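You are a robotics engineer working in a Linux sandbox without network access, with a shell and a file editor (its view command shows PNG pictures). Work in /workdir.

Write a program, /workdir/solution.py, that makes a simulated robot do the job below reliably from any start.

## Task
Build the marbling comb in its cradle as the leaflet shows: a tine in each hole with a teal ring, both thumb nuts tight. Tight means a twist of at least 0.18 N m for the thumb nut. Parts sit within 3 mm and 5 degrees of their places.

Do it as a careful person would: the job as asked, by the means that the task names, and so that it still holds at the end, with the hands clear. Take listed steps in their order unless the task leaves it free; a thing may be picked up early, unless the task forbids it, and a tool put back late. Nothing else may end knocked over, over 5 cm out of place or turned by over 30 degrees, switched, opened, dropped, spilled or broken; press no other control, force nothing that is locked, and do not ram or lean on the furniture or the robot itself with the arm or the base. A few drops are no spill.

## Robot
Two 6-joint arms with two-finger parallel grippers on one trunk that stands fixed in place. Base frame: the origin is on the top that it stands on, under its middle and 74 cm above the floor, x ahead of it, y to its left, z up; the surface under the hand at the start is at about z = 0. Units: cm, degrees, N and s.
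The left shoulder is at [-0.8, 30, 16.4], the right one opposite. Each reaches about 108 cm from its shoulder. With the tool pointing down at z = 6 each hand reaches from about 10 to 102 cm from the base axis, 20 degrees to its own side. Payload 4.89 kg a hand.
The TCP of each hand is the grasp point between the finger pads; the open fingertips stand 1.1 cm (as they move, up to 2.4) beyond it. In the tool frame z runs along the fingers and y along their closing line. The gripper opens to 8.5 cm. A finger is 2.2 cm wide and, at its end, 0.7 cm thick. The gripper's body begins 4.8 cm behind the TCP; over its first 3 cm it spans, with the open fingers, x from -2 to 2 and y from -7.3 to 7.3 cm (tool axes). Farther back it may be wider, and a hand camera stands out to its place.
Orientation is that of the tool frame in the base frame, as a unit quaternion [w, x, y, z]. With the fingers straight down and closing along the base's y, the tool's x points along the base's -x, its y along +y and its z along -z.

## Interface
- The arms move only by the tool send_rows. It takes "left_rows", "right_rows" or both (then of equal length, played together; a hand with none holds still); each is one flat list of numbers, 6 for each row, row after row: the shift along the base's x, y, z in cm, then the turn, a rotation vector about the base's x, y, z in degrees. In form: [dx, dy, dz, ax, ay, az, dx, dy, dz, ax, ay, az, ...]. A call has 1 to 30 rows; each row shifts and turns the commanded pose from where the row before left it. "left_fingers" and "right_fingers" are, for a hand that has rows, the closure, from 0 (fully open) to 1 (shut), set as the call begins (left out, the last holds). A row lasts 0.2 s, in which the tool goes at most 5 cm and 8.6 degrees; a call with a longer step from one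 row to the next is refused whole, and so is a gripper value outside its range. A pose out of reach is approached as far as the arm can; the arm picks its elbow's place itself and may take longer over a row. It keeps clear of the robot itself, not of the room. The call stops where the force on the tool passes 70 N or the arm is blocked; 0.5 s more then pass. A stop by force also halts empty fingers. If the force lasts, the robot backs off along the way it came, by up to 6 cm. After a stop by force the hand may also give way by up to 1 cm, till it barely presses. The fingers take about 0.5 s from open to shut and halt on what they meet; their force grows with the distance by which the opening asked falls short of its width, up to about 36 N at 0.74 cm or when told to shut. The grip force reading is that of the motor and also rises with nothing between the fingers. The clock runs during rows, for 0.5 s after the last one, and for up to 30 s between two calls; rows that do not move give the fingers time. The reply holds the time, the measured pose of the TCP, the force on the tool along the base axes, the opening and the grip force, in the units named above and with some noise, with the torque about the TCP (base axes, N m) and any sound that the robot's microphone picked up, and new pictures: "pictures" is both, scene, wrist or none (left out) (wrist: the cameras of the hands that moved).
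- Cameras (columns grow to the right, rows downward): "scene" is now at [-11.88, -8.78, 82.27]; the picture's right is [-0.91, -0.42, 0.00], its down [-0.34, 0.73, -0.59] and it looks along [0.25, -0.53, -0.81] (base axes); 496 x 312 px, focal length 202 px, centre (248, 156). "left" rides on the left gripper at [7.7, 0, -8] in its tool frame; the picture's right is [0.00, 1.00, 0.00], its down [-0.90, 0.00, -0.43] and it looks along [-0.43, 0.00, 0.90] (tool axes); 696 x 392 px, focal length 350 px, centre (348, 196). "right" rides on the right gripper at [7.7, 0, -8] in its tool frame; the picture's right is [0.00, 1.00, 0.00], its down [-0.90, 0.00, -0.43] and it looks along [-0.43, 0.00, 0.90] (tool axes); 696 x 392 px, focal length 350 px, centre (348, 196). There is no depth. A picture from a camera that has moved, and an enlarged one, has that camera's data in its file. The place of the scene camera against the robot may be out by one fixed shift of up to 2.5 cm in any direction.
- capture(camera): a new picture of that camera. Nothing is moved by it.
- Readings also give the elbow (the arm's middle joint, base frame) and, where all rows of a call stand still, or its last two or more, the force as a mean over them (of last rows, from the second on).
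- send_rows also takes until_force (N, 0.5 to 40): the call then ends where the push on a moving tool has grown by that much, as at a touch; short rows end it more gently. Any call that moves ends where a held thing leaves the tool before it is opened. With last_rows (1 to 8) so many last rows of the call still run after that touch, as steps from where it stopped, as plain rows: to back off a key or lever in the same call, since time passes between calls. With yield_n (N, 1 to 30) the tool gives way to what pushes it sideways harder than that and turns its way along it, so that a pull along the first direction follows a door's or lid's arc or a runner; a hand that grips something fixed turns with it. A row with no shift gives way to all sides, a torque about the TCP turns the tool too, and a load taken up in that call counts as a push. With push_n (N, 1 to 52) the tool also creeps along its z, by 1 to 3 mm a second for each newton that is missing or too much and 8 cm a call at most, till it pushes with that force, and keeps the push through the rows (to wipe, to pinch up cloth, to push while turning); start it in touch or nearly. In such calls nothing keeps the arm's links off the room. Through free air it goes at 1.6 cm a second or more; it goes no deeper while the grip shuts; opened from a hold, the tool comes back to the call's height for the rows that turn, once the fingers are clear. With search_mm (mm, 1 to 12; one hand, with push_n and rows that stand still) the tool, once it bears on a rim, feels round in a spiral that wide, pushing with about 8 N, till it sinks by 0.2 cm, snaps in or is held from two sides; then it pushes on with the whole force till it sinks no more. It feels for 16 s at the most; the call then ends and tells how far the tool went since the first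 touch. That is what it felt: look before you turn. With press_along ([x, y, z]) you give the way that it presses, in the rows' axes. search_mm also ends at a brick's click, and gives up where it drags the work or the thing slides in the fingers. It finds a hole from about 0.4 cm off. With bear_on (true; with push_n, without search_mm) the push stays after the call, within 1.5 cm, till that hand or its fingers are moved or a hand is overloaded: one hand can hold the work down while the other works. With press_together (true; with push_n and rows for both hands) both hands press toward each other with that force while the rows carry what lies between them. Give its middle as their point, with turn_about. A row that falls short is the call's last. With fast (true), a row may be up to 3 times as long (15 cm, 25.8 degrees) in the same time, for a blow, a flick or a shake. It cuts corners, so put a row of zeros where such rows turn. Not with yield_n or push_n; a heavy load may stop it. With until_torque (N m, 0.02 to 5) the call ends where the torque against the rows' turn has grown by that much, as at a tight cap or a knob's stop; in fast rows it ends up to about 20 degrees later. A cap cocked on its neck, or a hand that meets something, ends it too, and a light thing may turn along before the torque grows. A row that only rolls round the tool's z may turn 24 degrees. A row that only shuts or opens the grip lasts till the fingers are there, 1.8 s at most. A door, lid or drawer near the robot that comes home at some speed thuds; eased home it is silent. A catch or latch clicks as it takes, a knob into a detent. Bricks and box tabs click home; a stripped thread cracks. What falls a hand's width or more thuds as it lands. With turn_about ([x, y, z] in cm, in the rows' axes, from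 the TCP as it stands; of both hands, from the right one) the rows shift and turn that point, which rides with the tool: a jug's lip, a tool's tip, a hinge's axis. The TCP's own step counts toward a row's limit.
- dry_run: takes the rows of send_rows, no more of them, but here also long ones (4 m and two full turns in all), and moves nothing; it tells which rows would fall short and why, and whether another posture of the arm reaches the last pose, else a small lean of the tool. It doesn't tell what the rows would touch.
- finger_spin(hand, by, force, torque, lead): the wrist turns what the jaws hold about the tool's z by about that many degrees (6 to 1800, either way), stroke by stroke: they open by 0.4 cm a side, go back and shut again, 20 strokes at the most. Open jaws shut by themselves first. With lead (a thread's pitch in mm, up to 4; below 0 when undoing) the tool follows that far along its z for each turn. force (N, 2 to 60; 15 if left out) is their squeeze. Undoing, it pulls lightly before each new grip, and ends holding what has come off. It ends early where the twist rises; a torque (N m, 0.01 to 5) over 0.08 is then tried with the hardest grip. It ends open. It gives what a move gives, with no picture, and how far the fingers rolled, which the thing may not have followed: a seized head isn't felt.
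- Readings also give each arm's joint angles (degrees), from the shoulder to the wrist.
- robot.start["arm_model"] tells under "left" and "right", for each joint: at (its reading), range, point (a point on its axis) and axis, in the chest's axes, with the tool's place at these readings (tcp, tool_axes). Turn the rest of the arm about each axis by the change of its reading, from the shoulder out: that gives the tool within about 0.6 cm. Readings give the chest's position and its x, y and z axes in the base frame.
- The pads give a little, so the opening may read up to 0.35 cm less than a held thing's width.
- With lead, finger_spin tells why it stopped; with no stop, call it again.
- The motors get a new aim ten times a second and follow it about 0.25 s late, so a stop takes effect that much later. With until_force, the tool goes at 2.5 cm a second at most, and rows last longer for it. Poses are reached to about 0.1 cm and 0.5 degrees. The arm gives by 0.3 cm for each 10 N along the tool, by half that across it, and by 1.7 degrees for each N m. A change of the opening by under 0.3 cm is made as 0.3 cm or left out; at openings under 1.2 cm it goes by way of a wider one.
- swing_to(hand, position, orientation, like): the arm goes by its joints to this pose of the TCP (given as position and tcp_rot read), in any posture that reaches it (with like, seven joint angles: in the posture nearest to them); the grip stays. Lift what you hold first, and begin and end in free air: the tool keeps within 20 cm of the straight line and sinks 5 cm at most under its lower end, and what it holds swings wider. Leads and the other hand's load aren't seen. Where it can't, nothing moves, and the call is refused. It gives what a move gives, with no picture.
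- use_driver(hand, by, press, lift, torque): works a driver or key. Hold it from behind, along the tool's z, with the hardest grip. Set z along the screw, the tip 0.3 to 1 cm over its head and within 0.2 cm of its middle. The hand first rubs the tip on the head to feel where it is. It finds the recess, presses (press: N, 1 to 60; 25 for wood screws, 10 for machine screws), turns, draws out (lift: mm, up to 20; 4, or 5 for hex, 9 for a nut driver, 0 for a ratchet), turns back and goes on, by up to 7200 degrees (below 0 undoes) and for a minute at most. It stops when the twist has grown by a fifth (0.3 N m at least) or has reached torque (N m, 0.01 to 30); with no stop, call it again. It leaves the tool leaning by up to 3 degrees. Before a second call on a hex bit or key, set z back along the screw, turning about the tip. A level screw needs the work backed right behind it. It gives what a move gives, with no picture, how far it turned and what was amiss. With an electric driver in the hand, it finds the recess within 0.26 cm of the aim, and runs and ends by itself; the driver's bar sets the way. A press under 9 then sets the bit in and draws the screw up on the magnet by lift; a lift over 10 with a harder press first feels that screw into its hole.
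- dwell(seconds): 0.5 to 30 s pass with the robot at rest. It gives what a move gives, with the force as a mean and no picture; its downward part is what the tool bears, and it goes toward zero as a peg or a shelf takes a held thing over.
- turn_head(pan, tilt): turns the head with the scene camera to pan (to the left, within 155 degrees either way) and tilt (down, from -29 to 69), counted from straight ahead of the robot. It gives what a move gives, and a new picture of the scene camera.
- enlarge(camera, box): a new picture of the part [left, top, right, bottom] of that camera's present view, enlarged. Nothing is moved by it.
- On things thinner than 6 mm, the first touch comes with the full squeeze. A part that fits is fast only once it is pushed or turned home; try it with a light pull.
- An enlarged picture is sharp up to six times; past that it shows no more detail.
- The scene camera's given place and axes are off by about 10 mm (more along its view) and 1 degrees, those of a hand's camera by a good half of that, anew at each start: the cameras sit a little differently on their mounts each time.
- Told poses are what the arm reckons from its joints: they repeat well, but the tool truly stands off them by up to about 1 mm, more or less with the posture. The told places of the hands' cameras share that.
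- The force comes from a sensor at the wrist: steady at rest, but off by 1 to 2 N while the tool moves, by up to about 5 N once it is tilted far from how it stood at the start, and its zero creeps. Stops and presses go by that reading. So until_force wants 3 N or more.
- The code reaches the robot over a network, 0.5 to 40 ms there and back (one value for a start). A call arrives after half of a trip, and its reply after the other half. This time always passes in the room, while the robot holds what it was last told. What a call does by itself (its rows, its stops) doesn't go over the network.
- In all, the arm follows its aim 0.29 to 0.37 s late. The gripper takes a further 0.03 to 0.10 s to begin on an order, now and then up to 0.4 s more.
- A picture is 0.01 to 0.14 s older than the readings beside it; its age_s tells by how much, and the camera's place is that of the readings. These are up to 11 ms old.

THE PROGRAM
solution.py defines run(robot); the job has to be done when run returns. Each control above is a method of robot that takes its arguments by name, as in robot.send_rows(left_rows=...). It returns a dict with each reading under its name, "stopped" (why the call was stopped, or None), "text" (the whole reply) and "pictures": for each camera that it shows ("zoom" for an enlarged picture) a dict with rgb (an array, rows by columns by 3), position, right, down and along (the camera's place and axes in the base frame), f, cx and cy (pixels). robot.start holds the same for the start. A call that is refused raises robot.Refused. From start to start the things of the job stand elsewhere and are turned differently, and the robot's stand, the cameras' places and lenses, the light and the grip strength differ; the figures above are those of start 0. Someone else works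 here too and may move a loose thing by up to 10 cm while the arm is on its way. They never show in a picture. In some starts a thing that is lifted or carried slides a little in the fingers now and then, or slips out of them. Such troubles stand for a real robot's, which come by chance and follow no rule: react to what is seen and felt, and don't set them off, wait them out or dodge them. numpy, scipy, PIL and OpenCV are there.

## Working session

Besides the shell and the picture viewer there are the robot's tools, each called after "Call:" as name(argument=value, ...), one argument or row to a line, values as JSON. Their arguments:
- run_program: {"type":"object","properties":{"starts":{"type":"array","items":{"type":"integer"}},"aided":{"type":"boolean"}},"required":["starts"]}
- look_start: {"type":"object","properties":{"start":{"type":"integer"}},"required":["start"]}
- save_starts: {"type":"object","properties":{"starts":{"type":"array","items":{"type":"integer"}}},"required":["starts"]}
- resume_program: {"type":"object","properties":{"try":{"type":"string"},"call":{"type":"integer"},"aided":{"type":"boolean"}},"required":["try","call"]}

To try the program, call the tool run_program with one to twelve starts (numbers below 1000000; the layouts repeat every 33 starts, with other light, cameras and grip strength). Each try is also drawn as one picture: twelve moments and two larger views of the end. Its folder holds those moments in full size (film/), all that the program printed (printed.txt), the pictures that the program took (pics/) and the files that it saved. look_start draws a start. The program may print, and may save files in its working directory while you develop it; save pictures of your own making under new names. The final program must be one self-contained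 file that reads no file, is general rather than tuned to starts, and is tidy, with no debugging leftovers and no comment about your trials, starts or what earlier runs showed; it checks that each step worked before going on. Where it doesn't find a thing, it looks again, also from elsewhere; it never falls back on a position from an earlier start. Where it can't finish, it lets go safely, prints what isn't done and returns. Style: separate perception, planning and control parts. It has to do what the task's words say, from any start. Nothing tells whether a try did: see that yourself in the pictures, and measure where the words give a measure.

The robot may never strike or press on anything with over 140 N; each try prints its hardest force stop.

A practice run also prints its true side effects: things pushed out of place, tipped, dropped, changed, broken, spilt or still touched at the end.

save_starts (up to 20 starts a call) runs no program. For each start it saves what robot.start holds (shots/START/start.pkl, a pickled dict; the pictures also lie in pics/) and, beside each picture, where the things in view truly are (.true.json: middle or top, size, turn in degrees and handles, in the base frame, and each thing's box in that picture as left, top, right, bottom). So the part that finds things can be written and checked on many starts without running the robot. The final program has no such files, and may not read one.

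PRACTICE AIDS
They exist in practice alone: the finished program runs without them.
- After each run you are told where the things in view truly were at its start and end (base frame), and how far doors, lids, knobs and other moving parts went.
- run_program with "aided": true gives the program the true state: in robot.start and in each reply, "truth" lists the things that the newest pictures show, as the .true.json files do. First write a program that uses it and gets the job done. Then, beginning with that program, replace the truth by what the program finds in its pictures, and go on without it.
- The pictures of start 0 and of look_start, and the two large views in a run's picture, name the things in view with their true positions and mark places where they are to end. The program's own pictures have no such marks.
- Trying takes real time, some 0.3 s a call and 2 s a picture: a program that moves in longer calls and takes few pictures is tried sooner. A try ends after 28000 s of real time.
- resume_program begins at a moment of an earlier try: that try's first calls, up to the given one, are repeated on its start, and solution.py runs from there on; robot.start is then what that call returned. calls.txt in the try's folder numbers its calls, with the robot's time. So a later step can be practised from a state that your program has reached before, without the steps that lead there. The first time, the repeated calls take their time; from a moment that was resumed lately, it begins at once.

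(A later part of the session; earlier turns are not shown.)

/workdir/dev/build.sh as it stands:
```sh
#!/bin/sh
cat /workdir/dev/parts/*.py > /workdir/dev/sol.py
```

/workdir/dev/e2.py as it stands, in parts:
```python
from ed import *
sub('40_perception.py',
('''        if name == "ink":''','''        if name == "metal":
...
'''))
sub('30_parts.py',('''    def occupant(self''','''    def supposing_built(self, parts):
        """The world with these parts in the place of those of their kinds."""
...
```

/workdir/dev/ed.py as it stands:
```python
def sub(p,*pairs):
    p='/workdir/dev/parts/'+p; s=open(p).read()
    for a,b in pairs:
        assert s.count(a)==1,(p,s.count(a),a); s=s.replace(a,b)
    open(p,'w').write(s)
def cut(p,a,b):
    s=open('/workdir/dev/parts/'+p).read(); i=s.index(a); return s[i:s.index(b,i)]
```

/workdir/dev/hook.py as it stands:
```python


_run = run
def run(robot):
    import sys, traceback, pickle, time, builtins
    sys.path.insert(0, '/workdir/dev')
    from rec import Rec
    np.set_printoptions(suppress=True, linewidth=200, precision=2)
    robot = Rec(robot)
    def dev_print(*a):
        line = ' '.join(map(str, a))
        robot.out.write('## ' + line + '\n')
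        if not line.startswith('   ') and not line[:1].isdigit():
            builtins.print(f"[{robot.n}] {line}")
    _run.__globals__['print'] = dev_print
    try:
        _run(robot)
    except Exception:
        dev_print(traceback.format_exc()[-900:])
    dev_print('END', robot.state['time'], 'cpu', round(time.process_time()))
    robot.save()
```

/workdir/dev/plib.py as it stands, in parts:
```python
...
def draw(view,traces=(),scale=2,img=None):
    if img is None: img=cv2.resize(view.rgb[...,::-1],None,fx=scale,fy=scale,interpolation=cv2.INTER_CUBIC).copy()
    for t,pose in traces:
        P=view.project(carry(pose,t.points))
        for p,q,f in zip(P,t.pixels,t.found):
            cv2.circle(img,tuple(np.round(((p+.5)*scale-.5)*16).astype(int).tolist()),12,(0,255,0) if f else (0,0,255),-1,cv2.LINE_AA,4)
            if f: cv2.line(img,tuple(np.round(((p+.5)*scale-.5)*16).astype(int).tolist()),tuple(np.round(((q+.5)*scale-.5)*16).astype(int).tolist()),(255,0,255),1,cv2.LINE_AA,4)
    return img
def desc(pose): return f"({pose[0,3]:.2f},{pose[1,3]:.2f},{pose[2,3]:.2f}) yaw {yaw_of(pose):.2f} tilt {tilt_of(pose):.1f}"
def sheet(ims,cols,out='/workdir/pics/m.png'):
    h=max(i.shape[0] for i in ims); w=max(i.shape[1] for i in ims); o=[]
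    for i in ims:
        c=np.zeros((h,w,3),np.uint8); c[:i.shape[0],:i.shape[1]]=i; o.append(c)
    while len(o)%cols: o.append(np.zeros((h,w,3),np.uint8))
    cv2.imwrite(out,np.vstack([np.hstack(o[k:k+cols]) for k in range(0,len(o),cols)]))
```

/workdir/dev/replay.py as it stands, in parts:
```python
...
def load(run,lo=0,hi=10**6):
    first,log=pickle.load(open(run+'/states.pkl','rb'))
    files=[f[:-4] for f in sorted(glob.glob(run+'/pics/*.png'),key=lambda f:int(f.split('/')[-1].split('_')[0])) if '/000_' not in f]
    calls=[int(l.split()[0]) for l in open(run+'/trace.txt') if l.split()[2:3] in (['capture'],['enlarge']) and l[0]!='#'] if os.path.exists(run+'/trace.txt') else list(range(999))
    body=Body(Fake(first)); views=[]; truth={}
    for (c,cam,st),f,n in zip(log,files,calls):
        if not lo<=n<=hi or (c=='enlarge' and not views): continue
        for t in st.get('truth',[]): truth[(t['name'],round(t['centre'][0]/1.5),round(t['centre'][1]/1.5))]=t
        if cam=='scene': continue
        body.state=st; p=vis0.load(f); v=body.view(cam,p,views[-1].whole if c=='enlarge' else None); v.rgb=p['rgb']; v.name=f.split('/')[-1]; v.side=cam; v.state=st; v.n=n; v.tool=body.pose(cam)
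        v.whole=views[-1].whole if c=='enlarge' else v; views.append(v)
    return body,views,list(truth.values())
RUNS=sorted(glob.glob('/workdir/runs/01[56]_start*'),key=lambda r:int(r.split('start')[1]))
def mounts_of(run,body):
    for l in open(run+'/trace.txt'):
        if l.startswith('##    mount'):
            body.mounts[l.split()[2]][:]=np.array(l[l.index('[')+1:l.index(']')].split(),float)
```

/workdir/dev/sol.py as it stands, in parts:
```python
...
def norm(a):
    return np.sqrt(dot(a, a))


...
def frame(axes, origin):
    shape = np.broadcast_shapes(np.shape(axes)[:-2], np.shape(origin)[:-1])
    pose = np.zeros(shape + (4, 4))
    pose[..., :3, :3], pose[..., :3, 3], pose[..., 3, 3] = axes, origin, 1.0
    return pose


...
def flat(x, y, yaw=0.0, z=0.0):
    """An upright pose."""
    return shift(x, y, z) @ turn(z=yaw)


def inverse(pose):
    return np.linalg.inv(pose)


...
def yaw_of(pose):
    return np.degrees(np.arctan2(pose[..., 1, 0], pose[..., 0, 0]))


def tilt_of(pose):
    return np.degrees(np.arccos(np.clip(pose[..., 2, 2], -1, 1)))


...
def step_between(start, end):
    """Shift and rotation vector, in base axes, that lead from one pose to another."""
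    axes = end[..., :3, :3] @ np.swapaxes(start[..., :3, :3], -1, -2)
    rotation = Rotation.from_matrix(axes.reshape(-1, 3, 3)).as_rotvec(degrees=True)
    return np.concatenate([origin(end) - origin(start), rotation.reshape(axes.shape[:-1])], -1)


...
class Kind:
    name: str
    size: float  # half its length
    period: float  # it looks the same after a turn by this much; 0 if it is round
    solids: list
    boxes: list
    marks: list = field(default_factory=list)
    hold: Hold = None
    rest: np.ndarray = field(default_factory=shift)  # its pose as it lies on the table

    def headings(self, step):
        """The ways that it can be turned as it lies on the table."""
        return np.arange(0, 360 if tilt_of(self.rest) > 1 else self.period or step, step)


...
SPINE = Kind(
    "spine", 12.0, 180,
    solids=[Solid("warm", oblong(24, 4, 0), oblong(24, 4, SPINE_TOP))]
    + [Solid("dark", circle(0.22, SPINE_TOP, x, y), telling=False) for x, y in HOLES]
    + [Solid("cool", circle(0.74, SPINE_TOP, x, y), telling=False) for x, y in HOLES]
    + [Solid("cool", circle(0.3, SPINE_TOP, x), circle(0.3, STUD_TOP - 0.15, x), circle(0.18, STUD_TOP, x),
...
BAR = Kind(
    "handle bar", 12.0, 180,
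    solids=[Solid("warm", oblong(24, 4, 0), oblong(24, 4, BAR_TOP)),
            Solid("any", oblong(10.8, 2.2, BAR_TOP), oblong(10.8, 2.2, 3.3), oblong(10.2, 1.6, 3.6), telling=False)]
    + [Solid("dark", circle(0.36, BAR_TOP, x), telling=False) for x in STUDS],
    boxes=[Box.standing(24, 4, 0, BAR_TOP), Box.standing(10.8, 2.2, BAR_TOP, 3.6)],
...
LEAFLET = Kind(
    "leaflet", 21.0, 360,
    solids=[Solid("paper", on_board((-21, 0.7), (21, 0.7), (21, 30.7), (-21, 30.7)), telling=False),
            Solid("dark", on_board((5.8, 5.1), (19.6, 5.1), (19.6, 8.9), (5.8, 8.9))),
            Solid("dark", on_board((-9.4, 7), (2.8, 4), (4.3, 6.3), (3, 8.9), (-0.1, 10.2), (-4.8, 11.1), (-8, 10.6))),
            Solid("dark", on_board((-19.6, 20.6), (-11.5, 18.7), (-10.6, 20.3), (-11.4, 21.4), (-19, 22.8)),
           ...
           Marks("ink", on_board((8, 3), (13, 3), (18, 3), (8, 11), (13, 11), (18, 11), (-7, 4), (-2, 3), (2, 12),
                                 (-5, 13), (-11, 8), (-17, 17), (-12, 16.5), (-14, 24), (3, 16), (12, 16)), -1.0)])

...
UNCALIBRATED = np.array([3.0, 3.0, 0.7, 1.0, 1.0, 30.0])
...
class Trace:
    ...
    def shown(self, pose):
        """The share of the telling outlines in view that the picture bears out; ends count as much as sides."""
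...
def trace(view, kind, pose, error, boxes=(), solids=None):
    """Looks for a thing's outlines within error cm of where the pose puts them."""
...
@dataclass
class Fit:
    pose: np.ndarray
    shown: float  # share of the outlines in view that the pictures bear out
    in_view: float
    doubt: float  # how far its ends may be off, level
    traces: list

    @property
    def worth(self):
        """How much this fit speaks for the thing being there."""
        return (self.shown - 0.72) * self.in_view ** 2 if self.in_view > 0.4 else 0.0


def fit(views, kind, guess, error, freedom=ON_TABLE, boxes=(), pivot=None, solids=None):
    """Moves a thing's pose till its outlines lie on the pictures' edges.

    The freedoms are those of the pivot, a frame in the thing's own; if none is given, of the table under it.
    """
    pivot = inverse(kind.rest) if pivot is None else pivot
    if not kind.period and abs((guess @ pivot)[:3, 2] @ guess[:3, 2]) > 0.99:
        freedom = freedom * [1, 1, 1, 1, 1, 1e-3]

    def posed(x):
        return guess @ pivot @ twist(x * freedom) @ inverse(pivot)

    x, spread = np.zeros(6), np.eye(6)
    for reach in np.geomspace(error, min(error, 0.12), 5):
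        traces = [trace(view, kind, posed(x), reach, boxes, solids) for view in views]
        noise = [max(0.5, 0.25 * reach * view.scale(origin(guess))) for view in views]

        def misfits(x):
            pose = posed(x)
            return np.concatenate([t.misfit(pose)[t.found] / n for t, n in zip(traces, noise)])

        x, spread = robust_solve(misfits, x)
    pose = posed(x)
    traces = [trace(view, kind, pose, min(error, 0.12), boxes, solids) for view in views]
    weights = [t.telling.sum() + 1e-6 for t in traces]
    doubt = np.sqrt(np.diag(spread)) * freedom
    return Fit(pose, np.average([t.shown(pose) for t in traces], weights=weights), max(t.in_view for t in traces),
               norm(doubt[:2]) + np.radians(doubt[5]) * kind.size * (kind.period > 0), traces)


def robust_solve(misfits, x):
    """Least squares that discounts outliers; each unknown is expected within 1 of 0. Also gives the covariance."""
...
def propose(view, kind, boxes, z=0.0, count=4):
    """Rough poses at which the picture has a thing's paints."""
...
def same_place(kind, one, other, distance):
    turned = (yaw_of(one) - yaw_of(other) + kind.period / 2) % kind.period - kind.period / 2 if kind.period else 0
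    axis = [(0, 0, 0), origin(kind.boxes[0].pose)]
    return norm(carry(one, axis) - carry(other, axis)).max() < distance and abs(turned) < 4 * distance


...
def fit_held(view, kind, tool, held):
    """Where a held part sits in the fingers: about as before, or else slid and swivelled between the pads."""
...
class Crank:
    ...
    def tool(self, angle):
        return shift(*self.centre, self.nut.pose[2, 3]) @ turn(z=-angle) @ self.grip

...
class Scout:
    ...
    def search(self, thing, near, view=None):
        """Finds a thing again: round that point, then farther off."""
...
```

View /workdir/pics/m.png

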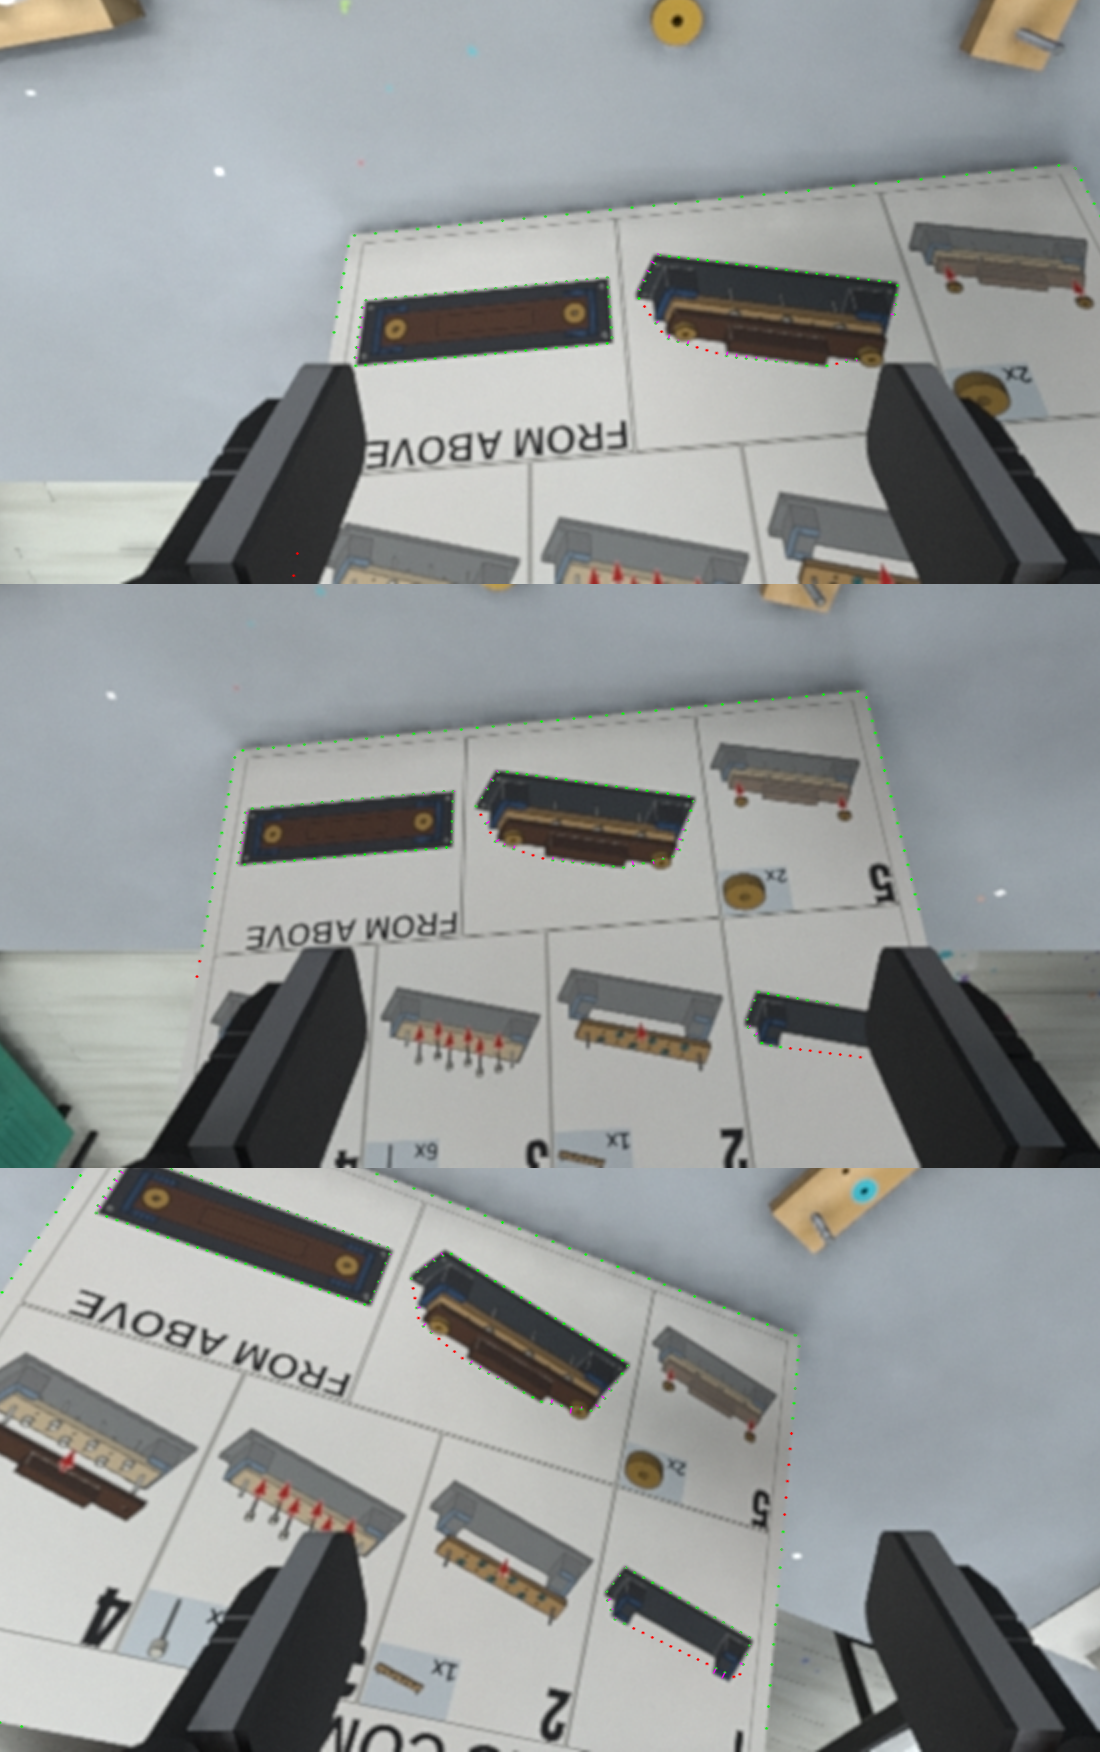

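```bash
cd /workdir/dev; cat > t21.py <<'E'
from replay import *
runs=(RUNS+sorted(glob.glob('/workdir/runs/029_*')))[int(sys.argv[1])::2]
for run in runs:
    b,views,truth=load(run,0,50); fs=[]
    for v in views[:14]:
        fs+=[fit([v],LEAFLET,g,1.9,UNCALIBRATED) for g in propose(v,LEAFLET,())]
    fs=[f for f in fs if f.in_view>0.4]
    best=max(fs,key=lambda f:f.shown*f.in_view)
    good=[f for f in fs if same_place(LEAFLET,f.pose,best.pose,2.8)]
    bad=sorted([f for f in fs if not same_place(LEAFLET,f.pose,best.pose,2.8)],key=lambda f:-f.shown)
    print(run[-11:],desc(best.pose)[:30],[(round(float(f.shown),2),round(float(f.in_view),2)) for f in good][:6],'BAD',[(round(float(f.shown),2),round(float(f.in_view),2)) for f in bad[:2]],flush=True)
E
(python3 t21.py 0 > /tmp/a.txt & python3 t21.py 1 > /tmp/b.txt; wait); cat /tmp/a.txt /tmp/b.txt
```

```text
/015_start0 (55.17,-42.75,-0.12) yaw -83.4 [(0.72, 0.95), (0.77, 1.0), (0.85, 1.0)] BAD [(0.44, 0.95), (0.32, 0.6)]
/015_start2 (55.58,-40.81,0.10) yaw -95.61 [(0.9, 0.77), (0.64, 0.68), (0.77, 0.82)] BAD [(0.36, 0.85), (0.36, 0.45)]
/016_start4 (53.25,-24.97,-0.73) yaw -96.8 [(0.76, 0.8), (0.78, 0.83)] BAD [(0.42, 0.69), (0.4, 0.97)]
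/016_start6 (53.73,-36.85,0.75) yaw -92.91 [(0.63, 1.0), (0.79, 0.78), (0.85, 0.78)] BAD [(0.45, 0.62), (0.38, 0.63)]
/016_start8 (51.54,-35.27,-0.03) yaw -90.6 [(0.88, 1.0), (0.79, 0.6), (0.86, 0.92)] BAD [(0.39, 0.51), (0.38, 0.5)]
016_start10 (54.19,-40.79,-0.52) yaw -85.9 [(1.0, 0.42), (0.71, 0.51), (0.91, 1.0), (0.83, 0.65)] BAD [(0.49, 1.0), (0.38, 0.46)]
016_start12 (53.10,-44.01,-0.92) yaw -94.7 [(0.66, 1.0), (0.82, 0.96), (0.81, 1.0), (0.68, 1.0)] BAD [(0.44, 0.52), (0.44, 0.53)]
016_start14 (52.15,-46.94,-0.57) yaw -89.8 [(0.77, 1.0), (0.3, 0.65), (0.82, 1.0), (0.66, 0.8), (0.8, 0.79)] BAD [(0.33, 0.95), (0.33, 0.82)]
/029_start0 (56.26,-42.60,0.08) yaw -83.53 [(0.72, 0.95), (0.79, 1.0), (0.67, 1.0)] BAD [(0.54, 0.89), (0.37, 0.47)]
029_start23 (39.59,0.71,0.36) yaw -129.78  [(0.57, 0.59), (0.79, 0.84), (0.88, 0.96)] BAD [(0.46, 0.56), (0.41, 0.85)]
/029_start5 (54.14,-43.93,0.14) yaw -88.08 [(0.78, 1.0), (0.77, 1.0)] BAD [(0.37, 0.64), (0.36, 0.44)]
/015_start1 (53.28,-39.32,-0.10) yaw -94.0 [(0.46, 0.65), (0.97, 0.98)] BAD [(0.25, 0.41), (0.25, 0.98)]
/015_start3 (53.13,-53.85,1.21) yaw -90.78 [(0.87, 0.77), (0.83, 0.55), (0.78, 1.0)] BAD [(0.46, 0.71), (0.41, 0.51)]
/016_start5 (53.98,-44.20,0.53) yaw -88.15 [(0.77, 1.0), (0.76, 0.83), (0.92, 0.87), (0.88, 0.61)] BAD [(0.39, 0.84), (0.36, 0.75)]
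/016_start7 (53.77,-28.39,-0.93) yaw -89.2 [(0.76, 0.63), (0.91, 1.0), (0.96, 0.68), (0.85, 1.0), (0.81, 1.0)] BAD [(0.41, 0.93), (0.39, 0.74)]
/016_start9 (53.62,-50.92,-0.40) yaw -92.4 [(0.88, 0.65), (0.81, 0.49), (0.82, 0.89)] BAD [(0.49, 0.64), (0.4, 0.72)]
016_start11 (55.29,-36.82,0.15) yaw -82.40 [(0.65, 0.81)] BAD [(0.41, 0.55), (0.39, 0.56)]
016_start13 (53.04,-39.70,0.85) yaw -92.00 [(0.97, 0.78), (0.9, 0.93), (0.79, 0.92)] BAD [(0.52, 0.49), (0.43, 0.73)]
016_start23 (41.87,0.62,0.42) yaw -129.59  [(0.57, 0.59), (0.8, 0.7), (0.81, 1.0), (0.29, 0.59), (0.86, 1.0)] BAD [(0.57, 0.5), (0.45, 0.55)]
/029_start2 (54.97,-40.87,0.17) yaw -95.29 [(0.86, 0.63), (0.84, 1.0)] BAD [(0.37, 1.0), (0.35, 0.71)]
/029_start4 (53.45,-27.45,0.29) yaw -96.53 [(0.76, 0.8), (0.98, 0.63), (0.91, 0.52), (0.85, 0.49), (0.96, 0.51)] BAD [(0.47, 0.45), (0.32, 0.61)]
/029_start9 (52.58,-52.03,-0.47) yaw -92.0 [(0.89, 0.65), (0.84, 0.81)] BAD [(0.36, 0.42), (0.35, 0.69)]
```

```bash
cd /workdir/dev; cat > e7.py <<'E'
from ed import *
sub('30_parts.py',('''    rest: np.ndarray = field(default_factory=shift)  # its pose as it lies on the table
''','''    rest: np.ndarray = field(default_factory=shift)  # its pose as it lies on the table
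    chance: float = 0.72  # a picture may bear out so much of its outlines by chance
'''),
('''(-14, 24), (3, 16), (12, 16)), -1.0)])''','''(-14, 24), (3, 16), (12, 16)), -1.0)],
    chance=0.6)'''))
sub('40_perception.py',('''class Fit:
    pose: np.ndarray
''','''class Fit:
    kind: Kind
    pose: np.ndarray
'''),('''    doubt: float  # how far its ends may be off, level
''',''),('(self.shown - 0.72)','(self.shown - self.kind.chance)'),
('''    doubt = np.sqrt(np.diag(spread)) * freedom
    return Fit(pose, np.average([t.shown(pose) for t in traces], weights=weights), max(t.in_view for t in traces),
               norm(doubt[:2]) + np.radians(doubt[5]) * kind.size * (kind.period > 0), traces)
''','''    shown = np.average([t.shown(pose) for t in traces], weights=weights)
    return Fit(kind, pose, shown, max(t.in_view for t in traces), traces)
'''),('''    x, spread = np.zeros(6), np.eye(6)
''','''    x = np.zeros(6)
'''),('''        x, spread = robust_solve(misfits, x)
    pose = posed(x)''','''        x = robust_solve(misfits, x)[0]
    pose = posed(x)'''))
E
python3 e7.py; sh build.sh; grep -n "doubt" sol.py
cat > t22.py <<'E'
# replay plank carries: confirm views, then held views
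from replay import *
import re
ims=[]
for run in sys.argv[1:]:
    run='/workdir/runs/'+run; L=open(run+'/trace.txt').read().split('\n')
    for i,l in enumerate(L):
        m=re.match(r'## \d+ carry (handle bar|spine) (\w+) \S+ \[(.*?)\]',l)
        if not m: continue
        kind=BAR if 'bar' in m[1] else SPINE; ns=[]; last=None
        for l2 in L[i+1:]:
            if l2[0]!='#': last=int(l2.split()[0]); shut=l2 if "_fingers': 1.0" in l2 else None; 
            if l2[0]!='#' and shut: grip=l2
            if '  confirm' in l2 or '  held' in l2: ns.append(last)
            if 'lies' in l2 or 'seated' in l2 or ' carry' in l2: break
        b,views,_=load(run,ns[0],ns[-1]); mounts_of(run,b); V=[v for v in views if v.n in ns]
        xyz=np.array(m[3].split(),float); 
        pose=max([fit([V[0]],kind,flat(*xyz[:2],yaw_of(V[0].tool)+d),0.8) for d in (0,)],key=lambda f:f.shown).pose
        f=fit([V[1]],kind,pose,0.6); print(run[-11:],kind.name,'lean',round(180-tilt_of(V[0].tool)),'confirm',round(f.shown,2),step_between(pose,f.pose)[[0,1,5]]); pose=f.pose
        p=np.array(re.search(r' p\[(.*?)\]',grip)[1].split(),float); tool=frame(V[1].tool[:3,:3],p); h0=held=inverse(tool)@pose
        for v in V[2:]:
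            f=fit_held(v,kind,v.tool,held); held=inverse(v.tool)@f.pose
            print('   ',v.n,round(f.shown,2),round(f.in_view,2),step_between(np.eye(4),inverse(h0)@held))
            ims.append(draw(v,[(f.traces[0],f.pose)],1)); cv2.putText(ims[-1],f'{run[-7:]} {v.n}',(3,15),0,.5,(0,0,255))
sheet([i[:,100:600] for i in ims[:16]],4)
E
python3 t22.py 029_start2 029_start0 029_start4 029_start23 025_start7
```

```text
952:        """Adjusts the mounts and the things till all sightings agree; gives each hand's remaining doubt in cm."""
1703:            doubt = stock.calibrate(self.body.mounts)[side]
1704:            print("   mount", side, self.body.mounts[side].round(2), round(doubt, 3))
1705:            if len(poses) > 1 and doubt < 0.05:
1762:        """Finds a part whose place is in doubt: in one of the seats, or else lying about near that point."""
/029_start2 handle bar lean 22 confirm 1.0 [-0.046  0.021  0.004]
    49 0.97 0.34 [-0.055  0.053  0.061  0.172  0.108 -0.224]
    53 0.74 0.34 [-0.375  0.034  0.033 -0.07  -0.5   -0.17 ]
    57 0.69 0.34 [-0.057  0.017  0.074 -0.037  0.238 -0.081]
    61 0.77 0.34 [-0.046  0.019  0.055  0.002  0.141 -0.084]
    65 0.77 0.34 [-0.06   0.019  0.076 -0.03   0.23  -0.081]
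/029_start0 handle bar lean 12 confirm 1.0 [-0.114  0.017  0.053]
    98 0.94 0.33 [ 0.157  0.027  0.077  0.285 -0.203 -0.524]
    102 0.92 0.33 [ 0.192  0.011  0.099  0.034 -0.101 -0.46 ]
    106 0.94 0.32 [ 0.212  0.018  0.076  0.007 -0.268 -0.551]
/029_start4 spine lean 0 confirm 1.0 [-0.005  0.027 -0.   ]
    48 0.97 0.45 [ 0.033  0.084  0.023  0.177 -0.39  -0.067]
    51 0.93 0.45 [ 0.027  0.104  0.024  0.279 -0.311 -0.106]
    53 0.99 0.45 [ 0.027  0.099  0.024  0.252 -0.319 -0.094]
/029_start4 handle bar lean 32 confirm 1.0 [ 0.018 -0.029 -0.013]
    257 0.96 0.33 [-0.068 -0.019  0.051 -0.592  0.047 -0.165]
    261 0.83 0.36 [-0.376 -0.012 -0.47  -0.48   2.371 -0.133]
    265 0.89 0.36 [-0.355 -0.012 -0.478 -0.422  2.349 -0.096]
    274 0.99 0.36 [-0.362 -0.007 -0.473 -0.411  2.168 -0.106]
029_start23 spine lean 0 confirm 1.0 [-0.007 -0.002  0.028]
    46 0.92 0.39 [ 0.035 -0.114  0.047  0.528 -0.088 -0.04 ]
    49 0.95 0.38 [ 0.022 -0.141  0.055  0.504 -0.018  0.118]
    53 0.93 0.38 [ 0.047 -0.117  0.037  0.576 -0.14   0.037]
029_start23 handle bar lean 1 confirm 0.5 [-0.003  0.008 -0.005]
    429 1.0 0.29 [-0.083 -0.083 -0.259 -0.781 -0.722 -0.046]
    432 0.48 0.29 [-0.089 -0.097 -0.259 -0.338 -0.641  0.01 ]
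    436 0.98 0.29 [-0.047 -0.115 -0.219 -0.587 -1.393 -0.014]
/025_start7 spine lean 12 confirm 1.0 [-0.036 -0.011 -0.021]
    73 0.99 0.49 [-0.026  0.056 -0.048 -0.349  0.014 -0.111]
    76 0.96 0.51 [-0.01   0.031 -0.065 -0.516 -0.09  -0.031]
    80 0.98 0.57 [-0.023  0.003 -0.052 -0.606  0.005  0.076]
/025_start7 handle bar lean 42 confirm 1.0 [-0.049  0.008  0.054]
    292 0.86 0.23 [-0.137 -0.194  0.077 -0.26   0.664 -0.189]
    295 0.95 0.23 [-0.181 -0.226  0.066  0.407  0.626 -0.11 ]
    299 0.78 0.23 [-0.154 -0.219  0.035  0.414  0.521 -0.154]
    308 0.81 0.23 [-0.149 -0.202  0.053  0.535  0.531 -0.293]
    317 0.78 0.23 [-0.171 -0.193  0.023  0.429  0.389 -0.338]
    321 0.78 0.23 [-0.144 -0.206  0.046  0.511  0.482 -0.298]
    325 0.78 0.23 [-0.139 -0.209  0.04   0.402  0.47  -0.321]
```

View /workdir/pics/m.png

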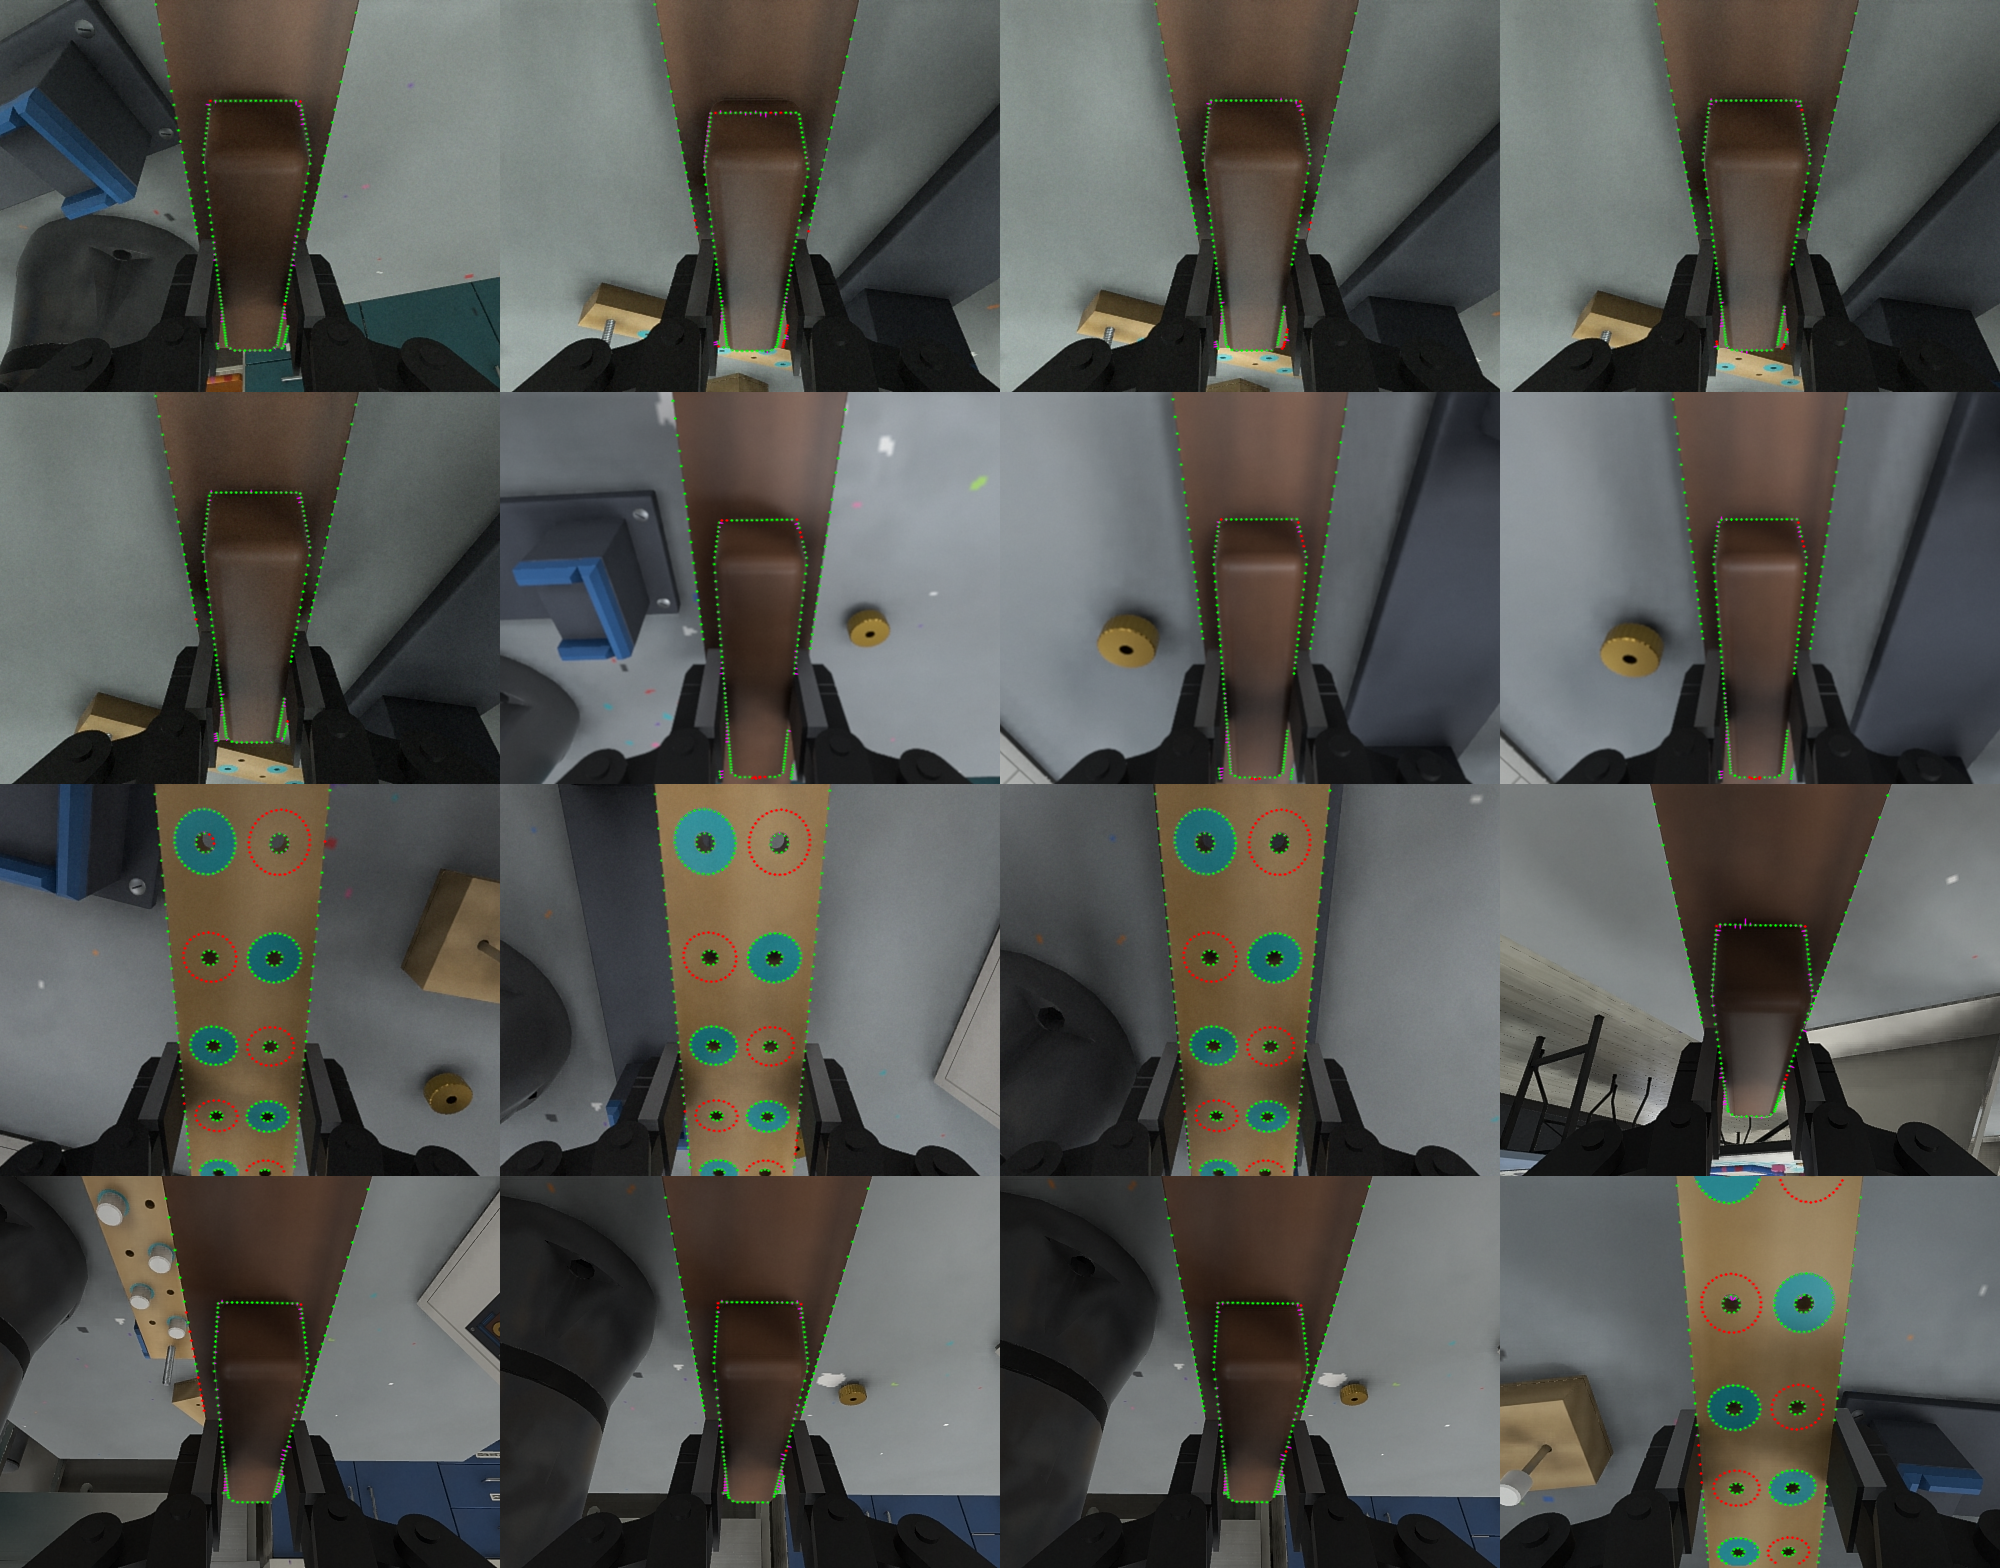

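```bash
cd /workdir/dev && cat mk.sh build.sh && wc -l parts/* && sh mk.sh && ls -la /workdir/solution.py
```

```text
#!/bin/sh
cd /workdir/dev; sh build.sh; cat sol.py hook.py > ../solution.py; python3 -m py_compile ../solution.py
#!/bin/sh
cat /workdir/dev/parts/*.py > /workdir/dev/sol.py
   203 parts/10_geometry.py
   139 parts/20_robot.py
   268 parts/30_parts.py
   274 parts/40_perception.py
    94 parts/45_stock.py
    42 parts/46_checks.py
   380 parts/50_planning.py
   203 parts/60_control.py
   537 parts/70_job.py
  2140 total
-rw-r--r-- 1 agent agent 106669 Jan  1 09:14 /workdir/solution.py
```

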